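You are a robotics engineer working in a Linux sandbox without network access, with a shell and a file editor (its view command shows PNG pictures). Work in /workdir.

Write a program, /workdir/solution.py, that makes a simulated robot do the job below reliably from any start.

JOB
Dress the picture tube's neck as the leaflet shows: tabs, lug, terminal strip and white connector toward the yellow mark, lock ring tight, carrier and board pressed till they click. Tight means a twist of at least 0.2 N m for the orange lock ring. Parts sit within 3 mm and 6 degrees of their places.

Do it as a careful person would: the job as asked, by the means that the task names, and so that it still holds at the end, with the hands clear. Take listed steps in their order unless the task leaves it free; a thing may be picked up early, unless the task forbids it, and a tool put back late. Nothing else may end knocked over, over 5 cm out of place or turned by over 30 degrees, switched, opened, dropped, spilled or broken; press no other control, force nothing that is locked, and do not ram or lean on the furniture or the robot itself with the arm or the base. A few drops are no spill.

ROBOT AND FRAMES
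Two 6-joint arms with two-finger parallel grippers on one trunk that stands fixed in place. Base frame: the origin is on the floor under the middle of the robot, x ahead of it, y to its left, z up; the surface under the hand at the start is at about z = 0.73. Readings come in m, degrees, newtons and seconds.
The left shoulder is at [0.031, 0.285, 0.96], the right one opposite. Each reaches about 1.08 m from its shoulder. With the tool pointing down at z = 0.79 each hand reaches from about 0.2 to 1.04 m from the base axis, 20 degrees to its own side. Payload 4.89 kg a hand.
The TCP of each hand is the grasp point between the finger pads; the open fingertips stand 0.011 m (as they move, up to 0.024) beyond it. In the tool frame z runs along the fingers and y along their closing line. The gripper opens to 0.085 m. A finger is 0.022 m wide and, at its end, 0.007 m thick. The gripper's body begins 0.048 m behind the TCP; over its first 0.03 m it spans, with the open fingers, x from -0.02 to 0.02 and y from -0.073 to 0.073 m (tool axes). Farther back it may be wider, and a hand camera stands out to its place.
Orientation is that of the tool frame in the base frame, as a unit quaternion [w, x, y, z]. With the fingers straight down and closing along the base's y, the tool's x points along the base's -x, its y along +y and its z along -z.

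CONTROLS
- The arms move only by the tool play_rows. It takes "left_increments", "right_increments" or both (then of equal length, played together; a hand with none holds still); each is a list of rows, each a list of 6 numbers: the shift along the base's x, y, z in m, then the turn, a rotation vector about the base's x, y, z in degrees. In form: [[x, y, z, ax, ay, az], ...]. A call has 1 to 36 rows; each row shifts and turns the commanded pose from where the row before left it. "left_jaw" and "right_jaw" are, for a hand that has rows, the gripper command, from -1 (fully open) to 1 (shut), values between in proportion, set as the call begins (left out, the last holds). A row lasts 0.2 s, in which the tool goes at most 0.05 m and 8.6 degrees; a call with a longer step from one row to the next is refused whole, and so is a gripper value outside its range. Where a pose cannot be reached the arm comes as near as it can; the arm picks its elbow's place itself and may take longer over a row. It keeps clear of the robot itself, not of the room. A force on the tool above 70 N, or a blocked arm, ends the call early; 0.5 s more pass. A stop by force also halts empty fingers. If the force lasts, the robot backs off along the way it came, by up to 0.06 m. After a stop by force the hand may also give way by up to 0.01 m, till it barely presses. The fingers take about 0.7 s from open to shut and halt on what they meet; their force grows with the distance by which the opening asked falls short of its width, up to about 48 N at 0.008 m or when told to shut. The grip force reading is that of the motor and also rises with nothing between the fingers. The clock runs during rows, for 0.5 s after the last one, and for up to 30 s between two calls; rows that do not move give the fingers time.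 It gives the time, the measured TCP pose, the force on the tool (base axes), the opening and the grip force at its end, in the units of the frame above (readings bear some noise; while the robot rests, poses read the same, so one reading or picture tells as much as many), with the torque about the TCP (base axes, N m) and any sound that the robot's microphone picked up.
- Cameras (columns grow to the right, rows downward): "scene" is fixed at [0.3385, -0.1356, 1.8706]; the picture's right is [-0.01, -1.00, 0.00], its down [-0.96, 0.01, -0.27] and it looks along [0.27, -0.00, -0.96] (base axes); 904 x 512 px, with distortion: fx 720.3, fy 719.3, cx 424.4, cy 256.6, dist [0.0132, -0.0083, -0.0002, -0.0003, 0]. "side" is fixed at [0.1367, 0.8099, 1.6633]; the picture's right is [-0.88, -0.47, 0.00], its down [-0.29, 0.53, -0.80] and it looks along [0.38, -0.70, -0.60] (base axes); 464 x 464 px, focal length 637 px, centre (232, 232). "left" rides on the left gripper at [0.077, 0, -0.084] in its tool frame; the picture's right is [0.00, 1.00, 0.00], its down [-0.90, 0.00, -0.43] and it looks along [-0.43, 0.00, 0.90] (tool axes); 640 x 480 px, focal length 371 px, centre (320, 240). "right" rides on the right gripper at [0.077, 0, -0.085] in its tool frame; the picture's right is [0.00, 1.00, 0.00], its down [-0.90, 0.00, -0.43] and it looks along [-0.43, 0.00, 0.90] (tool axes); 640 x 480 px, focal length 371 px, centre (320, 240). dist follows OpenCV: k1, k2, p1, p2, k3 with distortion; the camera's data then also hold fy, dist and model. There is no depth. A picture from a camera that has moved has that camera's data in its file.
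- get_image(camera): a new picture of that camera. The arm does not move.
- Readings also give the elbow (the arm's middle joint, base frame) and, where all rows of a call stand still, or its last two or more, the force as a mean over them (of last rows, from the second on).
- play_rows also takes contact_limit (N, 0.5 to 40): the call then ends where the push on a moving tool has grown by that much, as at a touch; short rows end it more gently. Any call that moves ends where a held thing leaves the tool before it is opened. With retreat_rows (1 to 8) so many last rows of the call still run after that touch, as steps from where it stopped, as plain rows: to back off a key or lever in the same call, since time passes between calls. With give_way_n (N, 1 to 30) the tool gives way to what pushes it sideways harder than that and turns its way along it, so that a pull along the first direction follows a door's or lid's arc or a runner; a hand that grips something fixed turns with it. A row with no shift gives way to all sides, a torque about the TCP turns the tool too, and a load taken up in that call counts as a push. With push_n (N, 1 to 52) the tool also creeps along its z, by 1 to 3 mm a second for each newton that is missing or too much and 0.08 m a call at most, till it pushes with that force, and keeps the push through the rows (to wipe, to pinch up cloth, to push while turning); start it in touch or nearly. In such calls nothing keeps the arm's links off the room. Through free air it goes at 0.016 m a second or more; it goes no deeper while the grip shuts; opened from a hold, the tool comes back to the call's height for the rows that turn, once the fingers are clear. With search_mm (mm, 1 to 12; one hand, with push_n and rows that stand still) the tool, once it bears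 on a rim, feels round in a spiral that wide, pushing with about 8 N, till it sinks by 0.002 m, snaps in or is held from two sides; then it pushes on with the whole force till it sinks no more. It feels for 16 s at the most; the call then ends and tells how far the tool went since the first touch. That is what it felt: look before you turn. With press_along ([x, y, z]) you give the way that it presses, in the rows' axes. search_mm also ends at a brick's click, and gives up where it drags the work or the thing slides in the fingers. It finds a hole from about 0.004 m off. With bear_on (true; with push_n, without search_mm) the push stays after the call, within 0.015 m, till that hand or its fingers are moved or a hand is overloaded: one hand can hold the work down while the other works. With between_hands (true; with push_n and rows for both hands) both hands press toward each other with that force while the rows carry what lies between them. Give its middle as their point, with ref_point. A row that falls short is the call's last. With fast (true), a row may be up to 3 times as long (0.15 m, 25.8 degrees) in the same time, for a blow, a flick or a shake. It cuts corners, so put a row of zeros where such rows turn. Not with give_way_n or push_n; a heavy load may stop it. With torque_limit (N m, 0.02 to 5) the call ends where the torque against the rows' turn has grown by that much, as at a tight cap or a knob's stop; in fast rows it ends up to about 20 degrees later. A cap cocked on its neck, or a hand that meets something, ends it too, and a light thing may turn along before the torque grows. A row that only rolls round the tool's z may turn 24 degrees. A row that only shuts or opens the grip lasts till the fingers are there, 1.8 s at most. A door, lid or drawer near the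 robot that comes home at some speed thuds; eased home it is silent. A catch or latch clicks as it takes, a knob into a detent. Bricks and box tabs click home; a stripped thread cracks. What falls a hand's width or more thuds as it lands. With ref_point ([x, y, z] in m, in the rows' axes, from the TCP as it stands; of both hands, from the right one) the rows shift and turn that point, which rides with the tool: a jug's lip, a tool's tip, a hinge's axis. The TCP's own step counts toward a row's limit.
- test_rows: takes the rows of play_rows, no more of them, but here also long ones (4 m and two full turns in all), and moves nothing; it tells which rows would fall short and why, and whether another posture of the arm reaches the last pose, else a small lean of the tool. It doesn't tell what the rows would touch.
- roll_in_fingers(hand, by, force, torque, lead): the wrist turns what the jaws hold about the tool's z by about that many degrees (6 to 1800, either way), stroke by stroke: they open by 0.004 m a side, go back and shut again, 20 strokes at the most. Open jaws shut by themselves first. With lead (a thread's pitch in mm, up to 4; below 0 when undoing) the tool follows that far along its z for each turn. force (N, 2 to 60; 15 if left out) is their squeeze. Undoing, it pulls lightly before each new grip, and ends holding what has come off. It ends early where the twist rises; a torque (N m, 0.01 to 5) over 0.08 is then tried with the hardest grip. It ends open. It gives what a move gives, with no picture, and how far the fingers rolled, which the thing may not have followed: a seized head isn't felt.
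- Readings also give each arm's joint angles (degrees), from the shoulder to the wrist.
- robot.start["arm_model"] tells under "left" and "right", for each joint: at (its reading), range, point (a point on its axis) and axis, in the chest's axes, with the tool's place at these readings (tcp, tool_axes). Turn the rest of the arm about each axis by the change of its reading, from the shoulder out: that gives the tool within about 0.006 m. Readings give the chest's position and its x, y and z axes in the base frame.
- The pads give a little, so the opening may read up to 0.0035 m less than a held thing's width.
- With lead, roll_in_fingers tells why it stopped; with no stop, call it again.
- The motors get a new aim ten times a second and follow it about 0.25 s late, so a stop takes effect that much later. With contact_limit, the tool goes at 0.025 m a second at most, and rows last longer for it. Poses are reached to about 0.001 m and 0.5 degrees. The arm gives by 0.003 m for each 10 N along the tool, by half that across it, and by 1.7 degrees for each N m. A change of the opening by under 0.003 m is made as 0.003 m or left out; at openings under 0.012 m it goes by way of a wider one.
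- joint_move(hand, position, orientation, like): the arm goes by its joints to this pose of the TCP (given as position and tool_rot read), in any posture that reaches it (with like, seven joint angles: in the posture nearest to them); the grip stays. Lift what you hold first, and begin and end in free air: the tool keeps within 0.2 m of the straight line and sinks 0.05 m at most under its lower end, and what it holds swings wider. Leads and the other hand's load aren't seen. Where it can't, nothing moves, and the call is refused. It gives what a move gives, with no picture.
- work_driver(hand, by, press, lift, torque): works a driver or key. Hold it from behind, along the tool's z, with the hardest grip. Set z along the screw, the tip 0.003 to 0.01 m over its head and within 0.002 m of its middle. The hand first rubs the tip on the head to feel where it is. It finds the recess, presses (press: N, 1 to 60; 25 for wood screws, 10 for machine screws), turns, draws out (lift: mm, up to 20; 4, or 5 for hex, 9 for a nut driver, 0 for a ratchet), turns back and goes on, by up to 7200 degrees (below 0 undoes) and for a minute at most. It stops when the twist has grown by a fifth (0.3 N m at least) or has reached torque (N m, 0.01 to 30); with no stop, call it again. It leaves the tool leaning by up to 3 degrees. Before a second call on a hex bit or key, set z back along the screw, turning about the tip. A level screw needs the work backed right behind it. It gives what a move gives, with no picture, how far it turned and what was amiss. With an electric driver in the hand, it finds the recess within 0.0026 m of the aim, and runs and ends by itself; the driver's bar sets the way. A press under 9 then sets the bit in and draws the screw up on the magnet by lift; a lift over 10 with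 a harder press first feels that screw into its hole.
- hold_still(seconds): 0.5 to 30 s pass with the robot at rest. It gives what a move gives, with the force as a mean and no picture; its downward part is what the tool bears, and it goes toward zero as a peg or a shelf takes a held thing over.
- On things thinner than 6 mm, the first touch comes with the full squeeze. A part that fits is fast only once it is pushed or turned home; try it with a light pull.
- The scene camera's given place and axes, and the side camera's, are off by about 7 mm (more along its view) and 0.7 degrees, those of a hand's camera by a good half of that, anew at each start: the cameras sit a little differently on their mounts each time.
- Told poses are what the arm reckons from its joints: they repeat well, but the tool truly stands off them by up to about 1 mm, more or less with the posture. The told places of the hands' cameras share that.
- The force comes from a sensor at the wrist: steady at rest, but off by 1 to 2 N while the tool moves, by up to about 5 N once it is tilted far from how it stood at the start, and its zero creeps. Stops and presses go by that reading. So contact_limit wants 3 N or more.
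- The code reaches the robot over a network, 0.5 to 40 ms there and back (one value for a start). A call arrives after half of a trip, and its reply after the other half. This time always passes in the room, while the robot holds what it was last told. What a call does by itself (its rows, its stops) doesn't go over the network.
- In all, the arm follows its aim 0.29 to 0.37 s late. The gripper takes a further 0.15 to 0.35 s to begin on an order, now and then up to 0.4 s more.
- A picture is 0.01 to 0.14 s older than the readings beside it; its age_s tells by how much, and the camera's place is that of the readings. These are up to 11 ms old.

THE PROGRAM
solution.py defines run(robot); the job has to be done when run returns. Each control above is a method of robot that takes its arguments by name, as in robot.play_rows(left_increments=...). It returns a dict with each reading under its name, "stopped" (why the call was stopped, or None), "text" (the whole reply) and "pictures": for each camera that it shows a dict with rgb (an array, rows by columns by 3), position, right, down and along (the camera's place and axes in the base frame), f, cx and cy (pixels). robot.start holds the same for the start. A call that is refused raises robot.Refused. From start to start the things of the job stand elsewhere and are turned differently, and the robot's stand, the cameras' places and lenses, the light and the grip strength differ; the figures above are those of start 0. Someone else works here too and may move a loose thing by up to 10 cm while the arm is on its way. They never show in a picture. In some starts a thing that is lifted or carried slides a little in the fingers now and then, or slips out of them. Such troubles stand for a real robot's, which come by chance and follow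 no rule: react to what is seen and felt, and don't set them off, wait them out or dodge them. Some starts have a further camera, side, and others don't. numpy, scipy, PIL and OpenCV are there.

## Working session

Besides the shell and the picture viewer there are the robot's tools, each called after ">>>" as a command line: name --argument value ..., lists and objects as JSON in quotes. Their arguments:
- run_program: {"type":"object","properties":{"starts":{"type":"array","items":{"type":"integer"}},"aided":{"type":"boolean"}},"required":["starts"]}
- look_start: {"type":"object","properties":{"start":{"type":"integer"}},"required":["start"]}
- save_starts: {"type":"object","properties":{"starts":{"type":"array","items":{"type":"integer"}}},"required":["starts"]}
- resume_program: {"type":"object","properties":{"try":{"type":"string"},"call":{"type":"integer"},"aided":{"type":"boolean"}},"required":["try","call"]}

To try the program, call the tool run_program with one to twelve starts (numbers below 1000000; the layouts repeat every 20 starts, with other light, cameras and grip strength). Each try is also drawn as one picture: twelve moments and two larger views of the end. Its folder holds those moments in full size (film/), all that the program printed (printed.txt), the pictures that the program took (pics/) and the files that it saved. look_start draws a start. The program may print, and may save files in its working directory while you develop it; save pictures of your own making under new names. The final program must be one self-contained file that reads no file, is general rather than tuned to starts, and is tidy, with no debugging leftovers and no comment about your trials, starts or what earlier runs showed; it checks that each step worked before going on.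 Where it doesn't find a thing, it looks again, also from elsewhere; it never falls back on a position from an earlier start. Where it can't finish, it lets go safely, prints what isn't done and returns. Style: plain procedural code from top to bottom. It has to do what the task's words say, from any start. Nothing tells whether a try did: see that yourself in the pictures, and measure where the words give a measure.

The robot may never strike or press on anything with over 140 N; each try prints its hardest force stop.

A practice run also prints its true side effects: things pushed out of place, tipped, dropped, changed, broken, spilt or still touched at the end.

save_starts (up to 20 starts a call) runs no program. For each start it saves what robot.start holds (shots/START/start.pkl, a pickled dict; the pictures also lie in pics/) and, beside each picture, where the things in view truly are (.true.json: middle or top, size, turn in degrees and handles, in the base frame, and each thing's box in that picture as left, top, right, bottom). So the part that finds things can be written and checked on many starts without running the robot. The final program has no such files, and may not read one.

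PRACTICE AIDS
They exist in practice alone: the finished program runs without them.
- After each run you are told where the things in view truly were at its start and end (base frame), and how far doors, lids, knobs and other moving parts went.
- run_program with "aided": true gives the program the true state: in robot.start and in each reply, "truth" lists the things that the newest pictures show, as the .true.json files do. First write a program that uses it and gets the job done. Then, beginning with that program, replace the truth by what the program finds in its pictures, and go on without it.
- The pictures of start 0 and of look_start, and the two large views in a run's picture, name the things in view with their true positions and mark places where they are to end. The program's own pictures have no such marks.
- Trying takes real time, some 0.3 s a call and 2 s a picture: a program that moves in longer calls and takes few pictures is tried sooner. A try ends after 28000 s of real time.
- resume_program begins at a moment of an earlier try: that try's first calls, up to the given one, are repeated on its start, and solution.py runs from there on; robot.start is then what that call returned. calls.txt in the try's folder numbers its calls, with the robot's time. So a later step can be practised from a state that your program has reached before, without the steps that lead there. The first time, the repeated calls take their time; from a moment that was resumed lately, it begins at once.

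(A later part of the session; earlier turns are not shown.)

```bash
cd /workdir && cat src/h_steps.py
```

```text
# ---------------------------------------------------------------- looking round

def park(job):
    """Moves the working hand well away from the bench's things."""
    front, right = job['bench'][0]
    rest = (front - 0.1, job['bench'][1, 1] + 0.25) if job['hand'] == 'left' else (front, right + FOREARM + 0.03)
    move(job, raised(tcp(job), 1.0))
    move(job, tool((*rest, 1.12)), opening=WIDE)


def use_hand(job, hand):
    if job['hand'] != hand:
        park(job)
        job['hand'] = hand


def tour(job, centre, stations):
    """A shot from each station, given by its offset from a centre, its height and the hand's angles."""
    shots = []
    move(job, raised(tcp(job), stations[0][2]))
    for x, y, height, *angles in stations:
        move(job, tool((centre[0] + x, centre[1] + y, height), *angles), opening=WIDE)
        shots.append(shoot(job))
    return shots


def overview(job, again=False):
    """Six shots that together show the whole bench; when looking again, from other sides."""
    right, middle, left = FOREARM + 0.028, np.ptp(job['bench'][:, 1]) / 2 + 0.05, np.ptp(job['bench'][:, 1]) - 0.13
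    if again:
        return tour(job, job['bench'][0], [(0.1, right + 0.03, 1.02, 90), (0.28, right + 0.03, 1.06, 90), (0.18, middle, 1.04, 90),
                                           (0.24, left, 1.06, -90), (0.08, left, 1.02, -90), (0.14, middle, 1.04, -90)])
    return tour(job, job['bench'][0], [(0.1, right, 1.04, 0, -5), (0.22, right, 1.06), (0.22, middle, 1.06),
                                       (0.18, left, 1.04), (0.09, left, 1.04, 0, -5), (0.08, middle, 1.04, 0, -5)])


def survey(job):
    """Calibrates the right camera and finds the bench, the tube, the leaflet and the parts. Tells whether it could."""
    first = []
    for hand in ('right', 'left'):
        job['hand'] = hand
        first.append(look(job))
    job['bench'] = find_bench(first)
    use_hand(job, 'right')
    for again in (False, True):
        shots = overview(job, again)
        tube = find_tube([develop(job, shot) for shot in shots] + first)
        if tube is None:
            continue
        shots += tour(job, tube[:2, 3], [(0, 0, 0.98, 0, 25), (0, 0, 0.98, 0, -15, 20), (0, 0, 0.98, 0, 0, -20),
                                         (0, 0, 0.96, 120), (0, 0, 0.96, 0), (0, 0, 0.96, -120)])
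        if not calibrate(job, shots):
            continue
        pictures = [develop(job, shot) for shot in shots]
        tube = refine(SHAPES['stand'], tube, pictures[5:], [3 * MM, 3 * MM, MM, 0, 0, 2], reach=8 * MM)[0]
        job['tube'] = refine(SHAPES['neck'], tube, pictures[9:], [0.5 * MM, 0.5 * MM, 0.5 * MM, 0, 0, 0], reach=MM)[0]
        job['bench'] = find_bench(pictures[:6])
        job['leaflet'] = find_leaflet(job, pictures[:6])
        job['woodwork'] = find_woodwork(job, pictures[:6])
        find_loose(job, pictures[:6])
        job['pegs'] = [part['pose'][:2, 3] for part in loose(job) if part['pose'][2, 3] > TABLE + 0.017]
        print('tube', job['tube'][:3, 3].round(4), ((job['tube'] - tube)[:3, 3] / MM).round(1), round(yaw_of(job['tube']), 1), 'leaflet', job['leaflet'][:2, 3].round(3), job['bench'].round(3).ravel(), round(belief(SHAPES['stand'], tube, pictures[5:]), 2), round(belief(SHAPES['neck'], job['tube'], pictures[9:]), 2))  #D
        return True
    return False


def vacant(job, pose):
    """Whether a place is taken neither by a known loose part nor by the neck."""
    places = [part['pose'] for part in loose(job) if part['name'] != 'coil'] + [job['tube']]
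    return all(np.linalg.norm(pose[:2, 3] - place[:2, 3]) > 0.025 for place in places)


def righted(name):
    return OVERTURNED.get(name, name)


def find_loose(job, pictures):
    """Notes where the parts that are not yet on the tube lie, and which way up, as far as the pictures show
    them. Returns the names and poses of the doubtful sightings that are left over."""
    waiting = job['parts'][job['done']:]
    for part in waiting:
        part.update(name=righted(part['name']), pose=None)
    names = [name for name in SHAPES if any(part['name'] == righted(name) for part in waiting)]
    seen = [(score, name, pose) for name in names for pose, score in find_parts(job, name, pictures)]
    seen.sort(key=lambda each: -each[0])
    for score, name, pose in seen:
        missing = [part for part in waiting if part['name'] == righted(name) and part['pose'] is None]
        if missing and score > FOUND and vacant(job, pose):
            missing[0].update(name=name, pose=pose)
            missing[0]['score'] = score  #D
    print('  loose', [(part['name'], None if part['pose'] is None else round(float(part['score']), 2)) for part in waiting if part['pose'] is None or part['score'] < .36 or part['name'] in OVERTURNED])  #D
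    return [(name, pose) for score, name, pose in seen if score > FOUND / 2 and vacant(job, pose)]


def inspect(job, part, yaw=0.0):
    """Measures a part's pose from two sides at close range. Tells whether it still lies there."""
    shape = SHAPES[part['name']]
    point = part['pose'][:3, 3] + (0.15 if part['name'] == 'coil' else 0.05 + max(solid['high'] for solid in shape)) * UP
    pictures = []
    for yaws in (sorted(yaw + np.array([-110, 110, -80, 80, -55, 55]), key=abs), yaw + np.array([0, -20, 20, -40, 40])):
        pose = vantage(job, point, yaws, WIDE)
        if pose is not None and travel(job, pose, WIDE):
            pictures.append(look(job))
    if not pictures:
        return False
    tilt = LEANS[part['name']] / 2
    pose = refine(shape, part['pose'], pictures, [2 * MM, 2 * MM, 2 * MM * (len(pictures) > 1), tilt, tilt, 2], reach=4 * MM)[0]
    if not tilt:
        pose = best_turn(shape, pose, pictures, range(0, 360, 90 if part['name'] == 'board' else 12))
    part['pose'] = refine(shape, pose, pictures, [0.2 * MM, 0.2 * MM, 0, 0, 0, 1], reach=0.5 * MM)[0]
    print('  inspect', part['name'], job['hand'], err(part, part['pose']), [round(belief(shape, part['pose'], [p]), 2) for p in pictures], [(p['tool'][2, 3].round(3).item(), round(tool_yaw(p['tool']))) for p in pictures])  #D
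    return belief(shape, part['pose'], pictures) > FOUND and belief(shape, part['pose'], pictures[-1:]) > FOUND / 2


def tube_views(job):
    return [develop(job, shot) for shot in tour(job, job['tube'][:2, 3], [(0, 0, 0.96, 70), (0, 0, 0.96, -70)])]


def find_on_tube(job, part):
    """Looks whether a lost part has fallen over the neck, and notes its pose if so."""
    pictures = tube_views(job)
    heights = np.arange(part['seat'], 0.07 if part['name'] == 'coil' else NECK + 0.004, 0.006)
    pose, score = best(fit_part(part['name'], job['tube'] @ frame(height * UP), pictures, 2 * MM) for height in heights)
    print('  on tube', part['name'], round(score, 2), err(part, pose))  #D
    part['pose'] = pose if score > FOUND and pose[2, 3] > job['tube'][2, 3] + part['seat'] - 0.004 else None
    return part['pose'] is not None


def search(job, part):
    """Looks for a part over the whole bench, on the tube, and at doubtful spots from close by."""
    use_hand(job, 'right')
    wanted = righted(part['name'])
    for again in (False, True):
        doubtful = find_loose(job, [develop(job, shot) for shot in overview(job, again)])
        if part['pose'] is not None or (not again and find_on_tube(job, part)):
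            return True
        for name, pose in [each for each in doubtful if righted(each[0]) == wanted][:3]:
            part.update(name=name, pose=pose)
            map_obstacles(job, part)
            if inspect(job, part):
                return True
        part.update(name=wanted, pose=None)
    return False


# ---------------------------------------------------------------- picking up

def holding(job, part):
    return abs(reading(job, 'gripper_width') - part['width']) < 0.005


def underside(job, part):
    return (tcp(job) @ part['hold'])[2, 3]


def close_on(job, part, goal, opening):
    """Lowers the open hand onto a part, grips it and notes how it sits in the hand. Tells whether it holds it."""
    set_jaws(job, opening)
    align(job, goal)
    glide(job, (goal - tcp(job))[:3, 3] * UP, contact_limit=6)
    print('  take', part['name'], 'yaw', round(tool_yaw(goal)), 'lean', round(180 - lean_of(goal)), 'off', ((tcp(job) - goal)[:3, 3] / MM).round(1), job['reply']['stopped'] or '')  #D
    if tcp(job)[2, 3] - goal[2, 3] > 2.5 * MM:
        return False
    hold = np.linalg.inv(tcp(job)) @ part['pose']
    part['hold'] = hold if part['name'] == 'coil' else shifted(hold, (0, -hold[1, 3], 0))
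    set_jaws(job, 0)
    if part['name'] in OVERTURNED or not holding(job, part): print('  gripped', reading(job, 'gripper_width'), reading(job, 'force'), look(job)['n'])  #D
    return holding(job, part)


def withdraw(job, opening, rise=0.05):
    set_jaws(job, opening)
    glide(job, rise * UP, 0.02)


def take(job, part, to_seat):
    """Measures a part on the bench, grips it and lifts it a little. Tells whether it holds it."""
    plan = plan_grip(job, part, to_seat)
    if not inspect(job, part, 0.0 if plan is None else tool_yaw(part['pose'] @ plan['grip'])):
        part['pose'] = None
        return False
    plan = plan_grip(job, part, to_seat)
    if plan is None:
        return False
    goal = part['pose'] @ plan['grip']
    above = shifted(goal, 0.03 * UP)
    print('  plan cost', round(plan['cost'] - 5 * goal[0, 3], 2), plan['opening'], plan['grip'][:3, 3].round(3))  #D
    if clearance(job, path(tcp(job), above, 0.01), hand_balls(WIDE)) > 0.004:
        move(job, above, 0.02, plan['opening'])
    else:
        travel(job, above, plan['opening'])
    part.update(goal=plan['seat'], width=plan['width'])
    if close_on(job, part, goal, plan['opening']) and not glide(job, 0.025 * UP) and holding(job, part):
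        return True
    withdraw(job, plan['opening'])
    part['missed'].append(tool_yaw(goal))
    part['pose'] = None
    return False


def take_on_neck(job, part):
    """Grips a part that is on the neck but not yet as it should be."""
    width, tips = GRIPS[part['name']][0], GRIPS[part['name']][-1]
    yaw = yaw_of(part['pose']) if is_keyed(part) else yaw_of(job['tube'])
    part['pose'] = upright((*job['tube'][:2, 3], part['pose'][2, 3]), yaw)
    goal = tool(apply(part['pose'], (tips + overhang(width)) * UP), np.clip(wrap(yaw + 180), *YAWS))
    goal = raised(goal, job['tube'][2, 3] + NECK - PALM)
    part.update(goal=seats(job, part, np.linalg.inv(part['pose']) @ goal)[0], width=width)
    move(job, raised(tcp(job), 0.98))
    move(job, raised(goal, 0.98))
    if close_on(job, part, goal, width + 0.012):
        glide(job, 4 * MM * UP)
        return True
    let_go(job, part)
    part['pose'] = None
    return False


def free_place(job, part):
    """A pose on the bare bench near the tube at which the working hand can set its part down."""
    grip = np.linalg.inv(part['hold'])
    size = np.linalg.norm(surface(SHAPES[part['name']], np.eye(4))[:, :2], axis=1).max()
    places = PLAN[::5, ::5].reshape(-1, 2)
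    places = places[on_bench(job, places, size)]
    room = np.min([tree.query(np.c_[places, np.full(len(places), TABLE + 0.01)])[0] for tree, _ in job['obstacles']], 0)
    ideal = job['tube'][:2, 3] + [-0.12, 0.1]
    for place in sorted(places[room > size + 0.004], key=lambda place: np.linalg.norm(place - ideal))[:40]:
        for turn in sorted(range(-150, 181, 30), key=abs):
            pose = upright((*place, TABLE + min(RESTS[part['name']])), yaw_of(job['tube']) + turn)
            goal = pose @ grip
            if (YAWS[0] < tool_yaw(goal) < YAWS[1] and clearance(job, column(goal), hand_balls(0.064)) > 0.003
                    and reachable(job, [goal])):
                return pose
    return part['pose']


def set_down(job, part):
    """Lowers the held part onto a free place and lets go of it."""
    travel(job, shifted(free_place(job, part), 0.015 * UP) @ np.linalg.inv(part['hold']), load=part)
    part['pose'] = None
    if holding(job, part):
        glide(job, (TABLE - 0.003 - underside(job, part)) * UP, 0.003, contact_limit=4)
        part['pose'] = tcp(job) @ part['hold']
    withdraw(job, part['width'] + 0.012)
    part['hold'] = None


def easiest(job, poses):
    """Of the poses that the hand can reach, the one that is nearest to its usual posture."""
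    poses = sorted(poses, key=lambda pose: pose[2, 2] + abs(tool_yaw(pose)) / 150)
    return next((pose for pose in poses if reachable(job, [pose])), poses[0])


def turn_over(job, part):
    """Holds an overturned part out to the other hand, which takes it from the opposite side. The hand
    that holds the part in the end becomes the working hand."""
    holder, other = ('right', 'left') if job['hand'] == 'right' else ('left', 'right')
    offered = upright(MEETING, 40) @ frame(turn=(0, -90 if holder == 'right' else 90, 0))
    move(job, raised(tcp(job), MEETING[2]), 0.025)
    move(job, easiest(job, [offered @ upright((0, 0, 0), turn) @ np.linalg.inv(part['hold']) for turn in range(0, 360, 15)]))
    if holding(job, part):
        pose = tcp(job) @ part['hold'] @ frame(turn=(180, 0, 0))
        width, *depths = GRIPS[righted(part['name'])]
        job['hand'] = other
        goal = easiest(job, [pose @ tool((np.mean(depths) + overhang(width)) * UP, turn) for turn in range(0, 360, 90)])
        move(job, goal @ frame(-0.1 * UP), opening=width + 0.016)
        move(job, goal, 0.005, contact_limit=4)
        set_jaws(job, 0)
        print('  handover', job['hand'], ((tcp(job) - goal)[:3, 3] / MM).round(1), reading(job, 'gripper_width'), reading(job, 'force'))  #D
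        if abs(reading(job, 'gripper_width') - width) < 0.005:
            part.update(name=righted(part['name']), width=width, hold=np.linalg.inv(tcp(job)) @ pose)
            holder, other = other, holder
        job['hand'] = other
        set_jaws(job, WIDE)
        move(job, tcp(job) @ frame(-0.1 * UP), 0.02)
        use_hand(job, holder)
    move(job, tool(MEETING))


def on_neck(job, pose):
    return np.linalg.norm(pose[:2, 3] - job['tube'][:2, 3]) < 0.012


def fetch(job, part):
    """Takes a part into the right hand. One that this hand can't take straight to its seat is only brought
    to a better place, by the left hand if need be. Tells whether the right hand holds the part."""
    map_obstacles(job, part)
    if on_neck(job, part['pose']) and part['name'] in RIMS:
        return take_on_neck(job, part)
    if part['name'] not in OVERTURNED and plan_grip(job, part, True) is not None:
        return take(job, part, True)
    if plan_grip(job, part, False) is None and part['pose'][1, 3] > job['tube'][1, 3]:
        use_hand(job, 'left')
        if 'left' not in job['cameras']:
            calibrate(job, tour(job, job['tube'][:2, 3], [
                (-0.06, 0.3, 1.04, 0, -5), (-0.03, 0.2, 1.0, 100), (0, 0.22, 1.0, 0, 25), (-0.07, 0.12, 1.02, 0, -10, -20),
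                (-0.04, 0.26, 1.0, 0, 0, 15), (-0.03, 0.2, 1.0, -100), (0.04, 0.24, 1.0, 0)]))
    if take(job, part, False):
< truncated lines 300-334 >
...), 'belief', round(belief(shape, pose, pictures, neck_in(job, pose)), 2), err(part, pose))  #D
        if belief(shape, pose, pictures, neck_in(job, pose)) < FOUND * 0.7:
            part['pose'] = None
            return False
        part['pose'] = pose
        if (np.linalg.norm((pose - seat)[:2, 3]) < 1.5 * MM and abs(wrap(yaw_of(pose) - yaw_of(seat))) < 2.5
                and lean_of(pose) < 3):
            return True
        outward = normals @ seat[:3, :3].T
        excess = np.sum((apply(pose, points) - apply(seat, points)) * outward, 1) * (np.abs(normals).max(1) > 0.99)
        worst = np.flatnonzero(excess > excess.max() - 0.7 * MM)
        worst = worst[outward[worst] @ outward[excess.argmax()] > 0.9]
        nudge(job, apply(seat, points[worst].mean(0) + 0.004 * UP), outward[worst].mean(0), excess.max())
    return False


def lay_coil(job, part):
    """Brings the held coil over the neck and lays it on the funnel's shoulder. Tells whether it lies right."""
    seat = part['goal']
    above = raised(seat, job['tube'][2, 3] + NECK + 0.03) @ np.linalg.inv(part['hold'])
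    if not travel(job, above, load=part) or not holding(job, part):
        return False
    align(job, above)
    glide(job, (seat[2, 3] - underside(job, part)) * UP, 0.005, contact_limit=3.5)
    print('  coil down', round(underside(job, part) - seat[2, 3], 4), reading(job, 'force'))  #D
    if underside(job, part) - seat[2, 3] > 0.045 or not holding(job, part):
        return False
    glide(job, 0.004 * UP)
    withdraw(job, reading(job, 'gripper_width') + 0.007, 0.17)
    part['pose'], part['hold'] = seat, None
    return centre_coil(job, part)


# ---------------------------------------------------------------- the parts on the neck

def neck_in(job, pose):
    """The neck as a solid in a part's frame: it hides the far side of a part that sits on it."""
    return [ring('glass', 11.5, np.inf, -50, (job['tube'][2, 3] + NECK - 0.012 - pose[2, 3]) / MM)]


def measure_turn(job, part, pose, span):
    """A part's pose at the neck with its turn measured in a new picture, and the belief that the part is there."""
    shape, pictures, others = SHAPES[part['name']], [look(job)], neck_in(job, pose)
    starts = [best_turn(shape, shifted(pose, rise * MM * UP), pictures, range(-span, span + 1, 12), others) for rise in (-3, -1, 1)]
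    seen = max((refine(shape, start, pictures, [0.4 * MM, 0.4 * MM, 0, 0, 0, 1], others, 0.5 * MM) for start in starts),
               key=lambda result: result[1])[0]
    turn = wrap(yaw_of(seen) - yaw_of(pose)) * is_keyed(part)
    print('  turn', part['name'], round(turn, 1), 'seen', ((seen - pose)[:3, 3] / MM).round(1), 'belief', round(belief(shape, seen, pictures, others), 2), 'err', err(part, pose @ upright((0, 0, 0), turn)))  #D
    return pose @ upright((0, 0, 0), turn), belief(shape, seen, pictures, others)


def correct_turn(job, part, span):
    """Turns the held part about its own axis till it points the way of its seat. The flat fingers keep the board true."""
    for _ in range(3 * (is_keyed(part) and part['name'] != 'board')):
        pose, score = measure_turn(job, part, tcp(job) @ part['hold'], span)
        if score < FOUND / 2:
            return
        part['hold'] = np.linalg.inv(tcp(job)) @ pose
        turn = wrap(yaw_of(part['goal']) - yaw_of(pose))
        if abs(turn) < 1.2:
            return
        play(job, rows_along([turned(tcp(job), share * turn * UP, pose[:3, 3]) for share in np.linspace(0, 1, 2 + int(abs(turn) / 6))]) + [STILL])


def thread_on(job, part, bottom):
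    """Lowers the held part over the neck till its underside is at a height. Where it catches on its rim, it
    backs off and tries a little to the side; past the rim, the neck guides it. Tells whether it got there."""
    rim = job['tube'][2, 3] + RIMS[part['name']]
    past = max(rim - 0.004, bottom + 0.002)
    offsets = [apply(upright((0, 0, 0), angle), (radius * MM, 0, 0)) for radius, count in ((0, 2), (0.7, 6), (0, 1), (1.3, 8), (2, 8))
               for angle in np.arange(count) * 360 / count]
    for offset in offsets:
        if underside(job, part) < past or not holding(job, part):
            break
        above = shifted(raised(part['goal'], rim + 0.004), offset) @ np.linalg.inv(part['hold'])
        if move(job, above, 0.005, contact_limit=6):
            print('  EARLY', part['name'], round(underside(job, part) - rim, 4), reading(job, 'force'))  #D
            glide(job, 0.004 * UP)
            continue
        align(job, above)
        glide(job, (max(rim - 0.008, bottom) - underside(job, part)) * UP, 0.002, contact_limit=4)
        if underside(job, part) > past: print('  SNAG', part['name'], round(underside(job, part) - rim, 4), (offset / MM).round(1), ((tcp(job) - above)[:2, 3] / MM).round(1), reading(job, 'force'), DEV['n'])  #D
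    for _ in range(6):
        if not bottom + MM < underside(job, part) < past:
            break
        glide(job, (bottom - underside(job, part)) * UP, 0.004, contact_limit=7)
        if job['reply']['stopped']: print('  DRAG', part['name'], round(underside(job, part) - bottom, 4), reading(job, 'force'))  #D
    return underside(job, part) < bottom + 0.003 and holding(job, part)


def put_on(job, part):
    """Carries the held part to the neck and lowers it to its seat. Tells whether it got there."""
    seat, top = part['goal'], job['tube'][2, 3] + NECK
    if on_neck(job, tcp(job) @ part['hold']):
        move(job, raised(seat, underside(job, part)) @ np.linalg.inv(part['hold']))
    elif travel(job, raised(seat, top + 0.02) @ np.linalg.inv(part['hold']), load=part) and holding(job, part):
        correct_turn(job, part, 48)
    else:
        return False
    # The palm has to stay over the neck, and the fingers that hold a spacer over the wider ring beneath it.
    lowest = max(top - PALM - (tcp(job)[2, 3] - underside(job, part)), seat[2, 3] + (0.003 if part['name'] == 'spacer' else -0.002))
    if not thread_on(job, part, max(seat[2, 3] + (0.008 if part['name'] == 'lock' else 0.005), lowest)):
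        return False
    correct_turn(job, part, 12)
    glide(job, (lowest - underside(job, part)) * UP, 0.002, contact_limit=3.5)
    print('  down', part['name'], round((underside(job, part) - seat[2, 3]) / MM, 1), reading(job, 'force'))  #D
    return holding(job, part)


def let_go(job, part):
    withdraw(job, WIDE, job['tube'][2, 3] + NECK + 0.05 - tcp(job)[2, 3])
    part['hold'] = None


def press(job, most):
    """Pushes down step by step till a click is heard or the force is reached, then eases off."""
    clicks, rest, pushed = job['clicks'], min(reading(job, 'force')[2], 0), 0
    while job['clicks'] == clicks and pushed < most * 0.8 * MM and reading(job, 'force')[2] - rest < most:
        if glide(job, -1.5 * MM * UP):
            return
        pushed += 1.5 * MM
    print('  press', job['clicks'] - clicks, reading(job, 'force'), round(pushed, 4), tcp(job)[2, 3])  #D
    while reading(job, 'force')[2] > 4 and pushed > 0:
        ease = MM + 0.3 * MM * reading(job, 'force')[2]
        glide(job, ease * UP)
        pushed -= ease


def press_on_board(job, part):
    """Presses with the shut fingertips on the middle of the board."""
    goal = tool(apply(job['tube'], (part['seat'] + 0.03 + overhang(0)) * UP), wrap(yaw_of(job['tube']) + 90, 180))
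    move(job, goal, opening=0)
    set_jaws(job, 0)
    align(job, goal)
    glide(job, -0.019 * UP, 0.003, contact_limit=3.5)
    press(job, 58)
    move(job, goal, 0.02)
    move(job, tool(goal[:3, 3], wrap(yaw_of(job['tube']) + 180)), opening=WIDE)


# ---------------------------------------------------------------- the tabs and the lock ring

def tab_turns(job):
    """How far the tab of each magnet ring on the neck stands counter-clockwise from the mark, in a new picture."""
    picture, turns = look(job), []
    angles = np.arange(-45, 45.1, 0.25)
    arc = np.c_[np.cos(np.radians(angles)), np.sin(np.radians(angles)), 0 * angles]
    for part in job['parts'][:job['done'] + 1]:
        if part['name'] in MAGNETS:
            ends = apply(job['tube'], [radius * arc + (part['seat'] + 0.0025) * UP for radius in np.linspace(0.0315, 0.033, 4)])
            seen = cv2.remap(likeness(picture, part['name']), project(picture, ends).astype(np.float32), None, cv2.INTER_LINEAR).mean(0)
            near = np.abs(angles - angles[np.convolve(seen, np.ones(53), 'same').argmax()]) < 10
            turns.append(np.average(angles[near], weights=seen[near]) if seen[near].mean() > 0.1 else np.nan)
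    print('  tabs', np.round(turns, 1), 'yaw', round(tool_yaw(tcp(job))), stack())  #D
    return np.array(turns)


def over_tabs(job, height):
    return tool(apply(job['tube'], (0.038, 0, height)), wrap(yaw_of(job['tube']) + 180))


def tabs_true(job, tolerance):
    """Whether the tabs point at the mark, as seen from the front by the empty hand."""
    move(job, over_tabs(job, NECK + 0.045), opening=WIDE)
    move(job, over_tabs(job, NECK - 0.01), 0.02)
    turns = tab_turns(job)
    move(job, over_tabs(job, NECK + 0.045))
    return np.all(np.abs(turns) < tolerance)


def comb_tabs(job):
    """Lines the tabs of the loose rings up toward the mark by closing the fingers on them from both sides."""
    goal = over_tabs(job, dict(STEPS)['red'] + overhang(0))
    move(job, over_tabs(job, NECK + 0.045), opening=0.03)
    set_jaws(job, 0.03)
    align(job, goal)
    if not glide(job, (goal - tcp(job))[:3, 3] * UP, 0.005, contact_limit=4):
        align(job, goal)
        for opening in (0.024, 0.018, 0.013, 0.0085, 0.02):
            set_jaws(job, opening)
            print('  comb', reading(job, 'gripper_width'), reading(job, 'force'))  #D
    move(job, over_tabs(job, NECK + 0.045), 0.02)


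def regrip_lock(job, part, yaw):
    """Takes a new hold on the lock ring, from above or from the last hold. Tells whether the fingers found it."""
    goal = tool(apply(job['tube'], (part['seat'] + 0.0045 + overhang(GRIPS['lock'][0])) * UP), yaw)
    set_jaws(job, GRIPS['lock'][0] + 0.012)
    move(job, raised(goal, tcp(job)[2, 3]))
    move(job, goal, 0.015)
    align(job, goal)
    set_jaws(job, 0)
    return holding(job, part)


def screw(job, part, angle, **limits):
    """One stroke of the lock ring along its thread, clockwise if the angle is negative. Tells why it stopped early."""
    if not regrip_lock(job, part, YAWS[1] if angle < 0 else YAWS[0]):
        return 'missed'
    if job['clicks'] < 1:       # the carrier has popped out of its catch
        press(job, 50)
    glide(job, -0.6 * MM * UP)
    before = tool_yaw(tcp(job))
    stopped = twist(job, angle, 8, PITCH, **limits)
    part['screwed'] += before - tool_yaw(tcp(job))
    print('  stroke', round(part['screwed']), stopped is not None, reading(job, 'force'), DEV['n'])  #D
    return stopped


def trim_tabs(job, aim):
    """Turns the whole stack by the gripped lock ring till the tabs stand at an angle. Turned this slowly, the
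    carrier follows round the neck and the lock ring stays as tight as it is."""
    for _ in range(3):
        turns = tab_turns(job)
        miss = aim - np.nanmedian([*turns, turns[-1], aim])
        if abs(miss) < 1.2:
            return
        twist(job, miss, 0.7)


def tighten(job, part):
    """Runs the lock ring down its thread and tightens it. Only short, brisk strokes build up the twist, as
    the carrier yields to a slow one. Tells whether the ring is tight with the tabs toward the mark."""
    for _ in range(14):
        stopped = screw(job, part, YAWS[0] - YAWS[1], torque_limit=0.08)
        if stopped == 'missed' or part['screwed'] > 2500:
            break
        if not stopped:
            continue
        if part['screwed'] < 700:       # it binds before it can be down, so it sits askew
            screw(job, part, min(part['screwed'] + 60, YAWS[1] - YAWS[0]))
            continue
        regrip_lock(job, part, wrap(yaw_of(job['tube']) + 195))
        for _ in range(6):
            trim_tabs(job, 2.0)
            if 'torque' in str(twist(job, -16, 16, torque_limit=TIGHT)):
                trim_tabs(job, 0.0)
                let_go(job, part)
                if job['clicks'] > 0 and tabs_true(job, 4.5):
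                    return True
                screw(job, part, 120)
                let_go(job, part)
                comb_tabs(job)
                break
    let_go(job, part)
    return False


# ---------------------------------------------------------------- the job

def dress(job, part):
    """Seats the held part on the neck, makes it fast, lets go and checks it. Tells whether all is as it should be."""
    name = part['name']
    clicks = sum(other['name'] in ('carrier', 'board') for other in job['parts'][:job['done'] + 1])
    if not put_on(job, part):
        return False
    if name == 'lock':
        return tighten(job, part)
    if job['clicks'] < clicks and name in ('carrier', 'board'):
        press(job, 55 if name == 'carrier' else 20)
    if job['clicks'] < clicks and name == 'board':
        let_go(job, part)
        press_on_board(job, part)
    set_jaws(job, WIDE)
    pose, score = measure_turn(job, part, part['goal'], 12)
    let_go(job, part)
    part['pose'] = pose if score > FOUND / 2 else None
    if job['clicks'] < clicks or score < FOUND / 2 or abs(wrap(yaw_of(pose) - yaw_of(part['goal']))) > 4.5:
        return False
    if name in ('spacer', 'green', 'blue') and not tabs_true(job, 2.5):
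        comb_tabs(job)
        tabs_true(job, 2.5)  #D
    return True


def put_aside(job, part):
    """Empties the hand after a failed step. If the part has left the fingers, its place is unknown."""
    if part['hold'] is not None and holding(job, part):
        set_down(job, part)
    elif part['hold'] is not None:
        part['pose'] = None
    part['hold'] = None


def mount(job, part):
    """Fetches a part and seats it. Whenever a step fails, it starts over from wherever the part is then."""
    for _ in range(8):
        if part['pose'] is None and not search(job, part):
            return False
        if not fetch(job, part):
            continue
        if (lay_coil if part['name'] == 'coil' else dress)(job, part):
            return True
        if part['screwed'] > 0:
            return False
        put_aside(job, part)
    return False


def run(robot):
    job = dict(robot=robot, reply=robot.start, hand='right', cameras={}, clicks=0, done=0,
               parts=[dict(name=name, seat=seat, pose=None, hold=None, missed=[], screwed=0.0) for name, seat in STEPS])
    try:
        if survey(job):
            while job['done'] < len(STEPS) and mount(job, job['parts'][job['done']]):
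                job['done'] += 1
    except robot.Refused as refusal:
        print('A move was refused:', refusal)
        put_aside(job, job['parts'][job['done']])
    park(job)
    undone = [name for name, _ in STEPS[job['done']:]]
    print('Not fitted as the leaflet shows: ' + ', '.join(undone) if undone else 'Done.')
```

```bash
cd /workdir && sed -n 296,340p src/h_steps.py; cat dev/devtools.py; cat dev/x.py; cat dev/drop.py; cat tmp/ed.py; cat tmp/lib.py; cat tmp/anom.py
```

```text
            calibrate(job, tour(job, job['tube'][:2, 3], [
                (-0.06, 0.3, 1.04, 0, -5), (-0.03, 0.2, 1.0, 100), (0, 0.22, 1.0, 0, 25), (-0.07, 0.12, 1.02, 0, -10, -20),
                (-0.04, 0.26, 1.0, 0, 0, 15), (-0.03, 0.2, 1.0, -100), (0.04, 0.24, 1.0, 0)]))
    if take(job, part, False):
        if part['name'] in OVERTURNED:
            turn_over(job, part)
        set_down(job, part)
    use_hand(job, 'right')
    return False


# ---------------------------------------------------------------- the coil

def nudge(job, edge, outward, excess):
    """Pushes with the shut fingertips from the excess outside of a point up to that point."""
    for lean in (12, 20, 28):
        for side, half in ((180, 0.011), (90, 0.007), (-90, 0.007), (0, 0.011)):
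            yaw = wrap(np.degrees(np.arctan2(outward[1], outward[0])) + side)
            end = turned(tool(edge + half * outward + overhang(0) * UP, yaw), lean * np.cross(UP, outward), edge)
            start = shifted(end, (excess + 0.005) * outward)
            if (YAWS[0] < yaw < YAWS[1] and clearance(job, column(start) + [shifted(end, 0.003 * UP)], hand_balls(0)) > 0
                    and reachable(job, [start])):
                travel(job, shifted(start, 0.02 * UP), 0)
                align(job, start)
                glide(job, (start - tcp(job))[:3, 3] * UP, contact_limit=4)
                glide(job, (end - start)[:3, 3], 0.002, contact_limit=6)
                glide(job, 0.006 * outward)
                return


def centre_coil(job, part):
    """Measures how the coil lies on the funnel and nudges it to the middle. Tells whether it lies right."""
    shape = SHAPES['coil']
    points, normals = (np.c_[each, np.zeros(len(each))] for each in outline(shape[0], 0, 0.006))
    for _ in range(7):
        pictures = tube_views(job)
        pose = refine(shape, part['pose'], pictures, [3 * MM, 3 * MM, MM, 2, 2, 3], neck_in(job, part['pose']), 4 * MM)[0]
        seat = min(seats(job, part, None), key=lambda each: abs(wrap(yaw_of(each) - yaw_of(pose))))
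        print('  coil lies', ((pose - seat)[:3, 3] / MM).round(1), round(wrap(yaw_of(pose) - yaw_of(seat)), 1), round(lean_of(pose), 1), 'belief', round(belief(shape, pose, pictures, neck_in(job, pose)), 2), err(part, pose))  #D
        if belief(shape, pose, pictures, neck_in(job, pose)) < FOUND * 0.7:
            part['pose'] = None
            return False
        part['pose'] = pose
        if (np.linalg.norm((pose - seat)[:2, 3]) < 1.5 * MM and abs(wrap(yaw_of(pose) - yaw_of(seat))) < 2.5
                and lean_of(pose) < 3):

# ======== DEV ONLY
import pickle, traceback
DEV=dict(shots=[],tag='',truth=None)
OFF={'band':.0036,'red':.0066,'green':.0066,'blue':.0066}
HT=dict(coil=.01,yoke=.044,band=.008,carrier=.038,red=.005,green=.005,blue=.005,spacer=.005,lock=.01,board=.021)
def tpose(truth,name,near):
    over=name.startswith('overturned'); name=name.split()[-1]; key={'green':'green mag'}.get(name,name)
    c=[t for t in truth or [] if key in t['name']]
    if not c: return None
    t=min(c,key=lambda t:np.linalg.norm(np.array(t['centre'])-near)); DEV['tilt']=t['tilt']
    return upright(t['centre'],t['yaw']-90)@frame((-OFF.get(name,0),0,-HT[name]/2))
class Spy:
    def __init__(s,r): s.r=r; s.n=0
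    def __getattr__(s,k):
        f=getattr(s.r,k)
        if k in('start','Refused'): return f
        def g(**a):
            r=f(**a); s.n+=1; DEV['n']=s.n
            if k=='get_image': DEV['truth']=r.get('truth')
            elif k!='test_rows':
                ex=[l[:100] for l in r['text'].split('\n') if not l.startswith(('left','right','chest','time_s')) and 'as much as was asked' not in l and 'so far' not in l and 'torque grew' not in l and 'snap' not in l]
                if ex: print('   >>',s.n,ex)
            return r
        return g
_shoot=shoot
def shoot(job):
    s=_shoot(job); s['n']=len(DEV['shots'])
    DEV['shots'].append(dict(s,raw=cv2.imencode('.jpg',s['raw'],[cv2.IMWRITE_JPEG_QUALITY,98,cv2.IMWRITE_JPEG_SAMPLING_FACTOR,cv2.IMWRITE_JPEG_SAMPLING_FACTOR_444])[1],truth=DEV['truth'],hand=job['hand'],call=DEV['n'],tag=DEV['tag']+' '+'/'.join(f.name for f in traceback.extract_stack()[-4:-1] if f.name not in('look','main','run','g')))); DEV['job']=job
    return s
def dump():
    pickle.dump((DEV['shots'],{k:v for k,v in DEV['job'].items() if k in('cameras','tube','leaflet','bench','woodwork','pegs','parts','loose','done')}),open('pics.pkl','wb'))
    print(' '*PAD+'.')
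def err(part,pose):
    T=tpose(DEV['truth'],part['name'],pose[:3,3])
    if T is None: return '%s %.1f'%(pose[:3,3].round(4),yaw_of(pose))
    return 'E%s %.1f tilt %.0f/%s'%(((pose-T)[:3,3]*1000).round(1),wrap(yaw_of(pose)-yaw_of(T),180 if part['name']=='coil' else 360)*is_keyed(part),lean_of(pose),DEV['tilt'])
_run=run
def run(robot):
    import time; t=time.time()
    try: _run(Spy(robot))
    except Exception: print(traceback.format_exc())
    finally: print('real',round(time.time()-t),'cpu',round(time.process_time())); dump()
RESUME=None; STOP=99; PAD=0
_mount=mount
def mount(job,part):
    pickle.dump({k:v for k,v in job.items() if k not in('robot','reply','obstacles')},open('job%d.pkl'%job['done'],'wb'))
    import time
    print('STEP',job['done'],part['name'],'call',DEV.get('n'),'t',round(job['reply']['time_s']),'cpu',round(time.process_time()))
    DEV['tag']=part['name']; DEV['job']=job
    if job['done']>=STOP: return False
    return _mount(job,part)
_survey=survey
def survey(job):
    if RESUME is None: return _survey(job)
    job.update(pickle.load(open('/workdir/runs/'+RESUME,'rb'))); DEV['job']=job; return True
def stack():
    T={k:t for t in DEV['truth'] or [] for k in('red','green mag','blue','carrier','lock') if k in t['name']}
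    if len(T)<5 or T['lock']['centre'][2]<.85: return 'TRUE %s'%[int(T[k]['yaw']+90) for k in('red','green mag','blue') if k in T and T[k]['centre'][2]>.85]
    return 'TRUE %s carrier %d rel %d z %.3f'%([int(T[k]['yaw']+90) for k in('red','green mag','blue')],T['carrier']['yaw'],wrap(T['lock']['yaw']-T['carrier']['yaw']),T['lock']['centre'][2])
def _run(robot):
    job = dict(robot=robot, reply=robot.start)
    S={154:25,126:29,254:30,107:33}[min((154,126,254,107),key=lambda t:abs(t-robot.start['time_s']))]
    job.update(pickle.load(open('/workdir/runs/023_start%d/job0.pkl'%S,'rb'))); DEV['job']=job
    for part in (job['parts'][1],job['parts'][10]):
        part['missed']=[]; part['pose']=None; DEV['tag']=part['name']
        for k in range(3):
            if part['pose'] is None and not search(job,part): print('NOT FOUND'); break
            map_obstacles(job,part)
            if part['name'] not in OVERTURNED and plan_grip(job,part,True) is not None: print('READY',inspect(job,part)); break
            fetch(job,part)
    park(job)
def _run(robot):
    job = dict(robot=robot, reply=robot.start, hand='right', cameras={}, clicks=0, done=0,
               parts=[dict(name=name, seat=seat, pose=None, hold=None, screwed=0.0) for name, seat in STEPS])
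    survey(job); rng=np.random.default_rng(int(job['tube'][0,3]*1e7)%1000)
    pickle.dump({k:v for k,v in job.items() if k not in('robot','reply','obstacles')},open('job0.pkl','wb'))
    for part in (job['parts'][10],job['parts'][1]):
        for k in range(8):
            map_obstacles(job,part)
            plan=plan_grip(job,part,False)
            if plan is None: print('DROP no plan'); break
            goal=part['pose']@plan['grip']; travel(job,shifted(goal,.03*UP),plan['opening'])
            if not close_on(job,part,goal,plan['opening']): print('DROP no grip'); withdraw(job,WIDE); break
            h=rng.uniform(.08,.22); glide(job,h*UP,.025)
            a=rng.uniform(0,6.28); t=rng.uniform(3,20)
            play(job,[[0,0,0,t/3*np.cos(a),t/3*np.sin(a),0]]*3+[STILL])
            d=unit((job['tube']-tcp(job))[:3,3]*[1,1,0])*rng.choice([0,.012,.02])*(h>.17)
            play(job,[[*d,0,0,4]]*4+[STILL]*8,WIDE)
            move(job,tool((*tcp(job)[:2,3],1.05)))
            T=[t for t in robot.get_image(camera='right')['truth'] if part['name'] in t['name']]
            print('DROP',part['name'],DEV['n'],'h %.2f tilt %.0f v %.3f'%(h,t,np.linalg.norm(d)),part['pose'][:2,3].round(3),[(t['centre'],t['yaw'],t['tilt']) for t in T])
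            if not T or T[0]['tilt']>12: break
            part['pose']=tpose(T,part['name'],np.zeros(3))
    park(job)
import re
def sub(f,a,b):
    s=open(f).read(); assert s.count(a)==1,(f,a,s.count(a)); open(f,'w').write(s.replace(a,b))
def func(f,name,new):
    s=open(f).read(); m=re.search(r'^def %s\(.*?(?=^\n\n(def |# ---)|\Z)'%name,s,re.S|re.M); assert m,name
    open(f,'w').write(s[:m.start()]+new.strip('\n')+'\n'+s[m.end():])
A,B,C,D,E,F,G,H=['/workdir/src/'+n+'.py' for n in 'a_head b_models c_vision d_hand e_motion f_scene g_plan h_steps'.split()]
import pickle,sys,glob
sys.path.insert(0,'/workdir/tmp')
from mont import mont
for _f in sorted(glob.glob('/workdir/src/[a-y]_*.py')): exec(compile(open(_f).read(),_f,'exec'))
STARTS=(1,2,3,4,5,7,8,9,11,14,15,18)
def whitegain(rgb):
    px=rgb[::2,::2].reshape(-1,3).astype(float); px=px[px.max(1)<250]
    px=px[px.min(1)>=np.percentile(px.min(1),96)]
    w=np.median(px,0); return w.mean()/w
def conv(p,gain):
    C=np.eye(4); C[:3,:3]=np.array([p['right'],p['down'],p['along']]).T; C[:3,3]=p['position']
    T=np.eye(4); T[:3,:3]=p['R']; T[:3,3]=p['tcp']
    q=dict(camera=C,f=p['f'],centre=np.array([319.5,239.5]),tag=p['tag'],truth=p.get('truth'),tool=T,raw=p['rgb'])
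    q['rgb']=cv2.GaussianBlur((p['rgb']*gain/255).astype(np.float32),(0,0),.6)
    free=np.zeros((480,640),np.uint8); free[2:-2,2:-2]=1
    b=finger_balls(p.get('w',.085)); W=apply(T,b[:,:3]); d=apply(np.linalg.inv(C),W)[:,2]
    for uv,r in zip(project(q,W),b[:,3]*q['f']/d): cv2.circle(free,tuple(int(x) for x in uv),int(r*1.2),0,-1)
    q['free']=free>0; q['tone']=np.log(q['rgb']+.1); q['tone'][free==0]=np.nan
    return q
def load(s,keep=lambda t:True):
    P=pickle.load(open(f'/workdir/data/{s}.pkl','rb')); g=whitegain(P[1]['rgb'])
    return [conv(p,g) for p in P if keep(p['tag'])]
OFF={'band':.0036,'red':.0066,'green':.0066,'blue':.0066}
HT=dict(coil=.01,yoke=.044,band=.008,carrier=.038,red=.005,green=.005,blue=.005,spacer=.005,lock=.01,board=.021)
def tpose(p,name,near=None):
    key={'green':'green mag'}.get(name,name)
    c=[t for t in p['truth'] if key in t['name']]
    if not c: return None
    near=p['tool'][:3,3] if near is None else near
    t=min(c,key=lambda t:np.linalg.norm(np.array(t['centre'])-near))
    return upright(t['centre'],t['yaw']-90)@frame((-OFF.get(name,0),0,-HT[name]/2))
def draw(p,shape,pose,half=90,scale=2.5,others=(),mask=False):
    e=sight(shape,pose,[p],others)[0][1]; uv=project(p,apply(pose,e[:,:3]))
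    c=np.clip(uv.mean(0),0,[640,480]).astype(int)-half
    raw=p['raw'] if 'raw' in p else np.clip(p['rgb']*255,0,255).astype(np.uint8)
    if mask: raw=raw.copy(); raw[~p['free'],2]=120
    im=cv2.warpAffine(raw,np.array([[scale,0,-c[0]*scale],[0,scale,-c[1]*scale]],float),(int(2*half*scale),)*2,flags=cv2.INTER_CUBIC)
    for (u,v),k in zip((uv-c)*scale,e[:,8]): cv2.circle(im,(int(u*16),int(v*16)),12,(255,0,255) if k else (0,255,255),-1,cv2.LINE_AA,4)
    return im
def loadrun(name,keep=lambda t:True):
    S,job=pickle.load(open(f'/workdir/runs/{name}/pics.pkl','rb')); out=[]
    for s in S:
        if not keep(s['tag']): continue
        s['raw']=cv2.imdecode(s['raw'],1); job['hand']=s['hand']; out.append(develop(job,s))
    return out,job
import sys,re,glob,numpy as np
for f in sorted(glob.glob('/workdir/runs/%s*/printed.txt'%sys.argv[1])):
    L=[l.rstrip() for l in open(f)]; print('==',f.split('/')[-2]); step=''; sn={}; out=[]; seen=set()
    for l in L:
        s=l.strip(); show=False
        if s.startswith('STEP'): step=s.split()[2]; seen=set()
        elif s.startswith(('SNAG','EARLY','DRAG')): k=s[0]+step; sn[k]=sn.get(k,0)+1
        elif s.startswith('inspect'):
            b=[float(x) for x in re.findall(r'\[([\d., ]+)\] \[\(',s)[0].split(',')]
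            m=re.search(r'E\[([^\]]+)\] (\S+)',s); e=np.array(m[1].split(),float) if m else np.zeros(3)
            show=min(b)<.38 or len(b)<2 or np.abs(e[:2]).max()>1.2 or abs(e[2])>1.8 or ('i' in seen and step!='board'); seen.add('i')
        elif s.startswith('turn'):
            b=float(re.search(r'belief (\S+)',s)[1]); m=re.search(r'E\[([^\]]+)\] (\S+)',s)
            show=b<.3 or (m and abs(float(m[2]))>2.2) or abs(float(s.split()[2]))>15
        elif s.startswith('plan cost'): show=float(s.split()[2])>5
        elif s.startswith('take'): show=not s.endswith(']')
        elif s.startswith('down'): show=float(s.split()[2])>dict(yoke=5.5,band=6.5,spacer=4.5,lock=7,board=4,carrier=3.5).get(step,2.5)
        elif s.startswith('press'): show=float(re.search(r'(\S+?) *\]',s)[1])>42
        elif s.startswith('coil down'): show=float(s.split()[2])>.012
        elif s.startswith('coil lies'): sn['coilviews']=sn.get('coilviews',0)+1; show=float(re.search(r'belief (\S+)',s)[1])<.33
        elif s.startswith('stroke'): sn['strokes']=sn.get('strokes',0)+1; sn['deg']=int(s.split()[1])
        elif s.startswith('tabs'): show='nan' in s or np.abs(np.array(re.search(r'\[([^\]]+)\]',s)[1].split(),float)).max()>5.5
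        elif s.startswith('comb'): sn['comb']=round(sn.get('comb',0)+.2,1)
        elif s.startswith('tube'): show=min(map(float,s.split()[-2:]))<.4
        elif s in('loose []','.','','Not done: []','Done.') or s.startswith('real'): pass
        else: show=True
        if show: print('  ',step,'|',s[:int(sys.argv[2]) if len(sys.argv)>2 else 135])
    print('  ',sn)
```

```bash
cd /workdir && ls runs | tail -40; grep -n -A60 'STEP 10' runs/021_start36/printed.txt | cut -c1-200 | head -80; free -g; nproc
```

```text
015_start0
015_start2
015_start9
016_start0
016_start12
017_start0
017_start12
018_start11
018_start12
018_start3
018_start7
020_start1
020_start12
020_start14
020_start17
020_start18
020_start2
020_start4
020_start8
021_start25
021_start26
021_start29
021_start30
021_start33
021_start35
021_start36
021_start39
022_start36
023_start25
023_start29
023_start30
023_start33
024_start25
025_start30
026_start33
027_start25
028_start25
029_start30
030_start33
031_start29
92:STEP 10 board call 493 t 672 cpu 36
93-  inspect board left E[-0.  -0.1  1. ] 0.3 tilt 0/0 [0.7, 0.69] [(0.801, -3), (0.802, 32)]
94-  plan cost 1.73 0.064 [-0.    -0.     0.024]
95-  take board yaw 52 lean 0 off [ 0.3 -0.  -0.7] 
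96-  inspect board right E[ 0.  -0.4  0.9] -0.3 tilt 0/0 [0.64, 0.71] [(0.802, 55), (0.802, 0)]
97-  plan cost 0.0 0.064 [ 0.    -0.     0.024]
98-  take board yaw 0 lean 0 off [ 0.2 -0.4 -0.1] 
99-  SNAG board -0.0006 [0. 0. 0.] [-0.  -0.5] [-0.3  0.3  1.3] 608
100-  SNAG board -0.0006 [0. 0. 0.] [-0.2  0.1] [0.1 0.  0.7] 610
101-  SNAG board 0.0039 [0.7 0.  0. ] [-0.2 -0.3] [ 0.2 -0.1 -0.3] 614
102-  SNAG board -0.0005 [0.4 0.6 0. ] [-0.2 -0.5] [-1.1 -0.2  0.9] 616
103-  SNAG board 0.0024 [-0.3  0.6  0. ] [ 0.  -0.2] [-0.1 -0.6 -0.8] 621
104-  SNAG board -0.0005 [-0.7  0.   0. ] [-0.2  0.3] [ 0.7 -0.2  0.5] 624
105-  SNAG board -0.0006 [-0.4 -0.6  0. ] [0.3 0.1] [-0.1 -0.1  0.9] 629
106-  SNAG board -0.0007 [ 0.4 -0.6  0. ] [-0.3  0.3] [-0.4  0.8  0.9] 636
107-  SNAG board -0.0005 [0. 0. 0.] [-0.1 -0.1] [-0.1  0.   0.9] 644
108-  SNAG board 0.0061 [1.3 0.  0. ] [ 1.1 -0.7] [-2.8  0.5  2. ] 652
109-  EARLY board 0.0059 [-0.3 -0.1  0.2]
110-  SNAG board 0.0047 [0.  1.3 0. ] [ 0.2 -0.2] [-1.  -2.   1.1] 659
111-  SNAG board 0.0045 [-0.9  0.9  0. ] [-0.  -0.2] [ 0.5 -1.3  0.5] 661
112-  SNAG board -0.0005 [-1.3  0.   0. ] [0.5 0. ] [0.5 0.1 0.8] 665
113-  SNAG board -0.0006 [-0.9 -0.9  0. ] [0.2 0.4] [0.5 1.  0.7] 667
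114-  SNAG board 0.0033 [-0.  -1.3  0. ] [-0.2  0.5] [0.  1.5 0.1] 675
115-  SNAG board 0.0045 [ 0.9 -0.9  0. ] [-0.2 -0. ] [-0.3  0.2 -0.3] 677
116-  EARLY board 0.0047 [-0.7 -0.4  0.2]
117-  SNAG board 0.0063 [1.4 1.4 0. ] [ 1.  -0.1] [-2.9 -2.3  1.4] 687
118-  SNAG board 0.0057 [0. 2. 0.] [ 0.1 -0.1] [-0.6 -2.8  1.4] 695
119-  SNAG board 0.0053 [-1.4  1.4  0. ] [-0.4 -0.5] [ 1.5 -0.9  0.7] 700
120-  SNAG board 0.0056 [-2.  0.  0.] [-0.6  0.5] [3.  0.7 1.5] 708
121-  EARLY board 0.0059 [0.9 0.1 0.4]
122-  SNAG board 0.0053 [-0. -2.  0.] [-0.2  0.3] [-1.2  3.3  2.1] 718
123-  EARLY board 0.0054 [-0.3  0.7  0.8]
124-  inspect board right E[ 0.1 -0.1  1.2] -0.0 tilt 0/0 [0.71, 0.71] [(0.807, -55), (0.808, 0)]
125-  plan cost 0.0 0.064 [ 0.    -0.     0.024]
126-  take board yaw 0 lean 0 off [ 0.   0.3 -0.7] 
127-  down board 2.1 [-0.4 -0.2  0.6]
128-  press 0 [-4.6 -1.7 20.8] 0.0105 0.9374
129-  press 1 [-6.1 -2.4 26.4] 0.0135 0.949
130-  turn board -0.6 seen [ 0.5 -0.3 -1. ] belief 0.82 err E[0.2 0.3 0.6] 0.4 tilt 0/0
131-Done.
132-real 1409 cpu 39
133-                                                                                                                                                                                                    
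               total        used        free      shared  buff/cache   available
Mem:               3           0           3           0           0           3
Swap:              0           0           0
2
```

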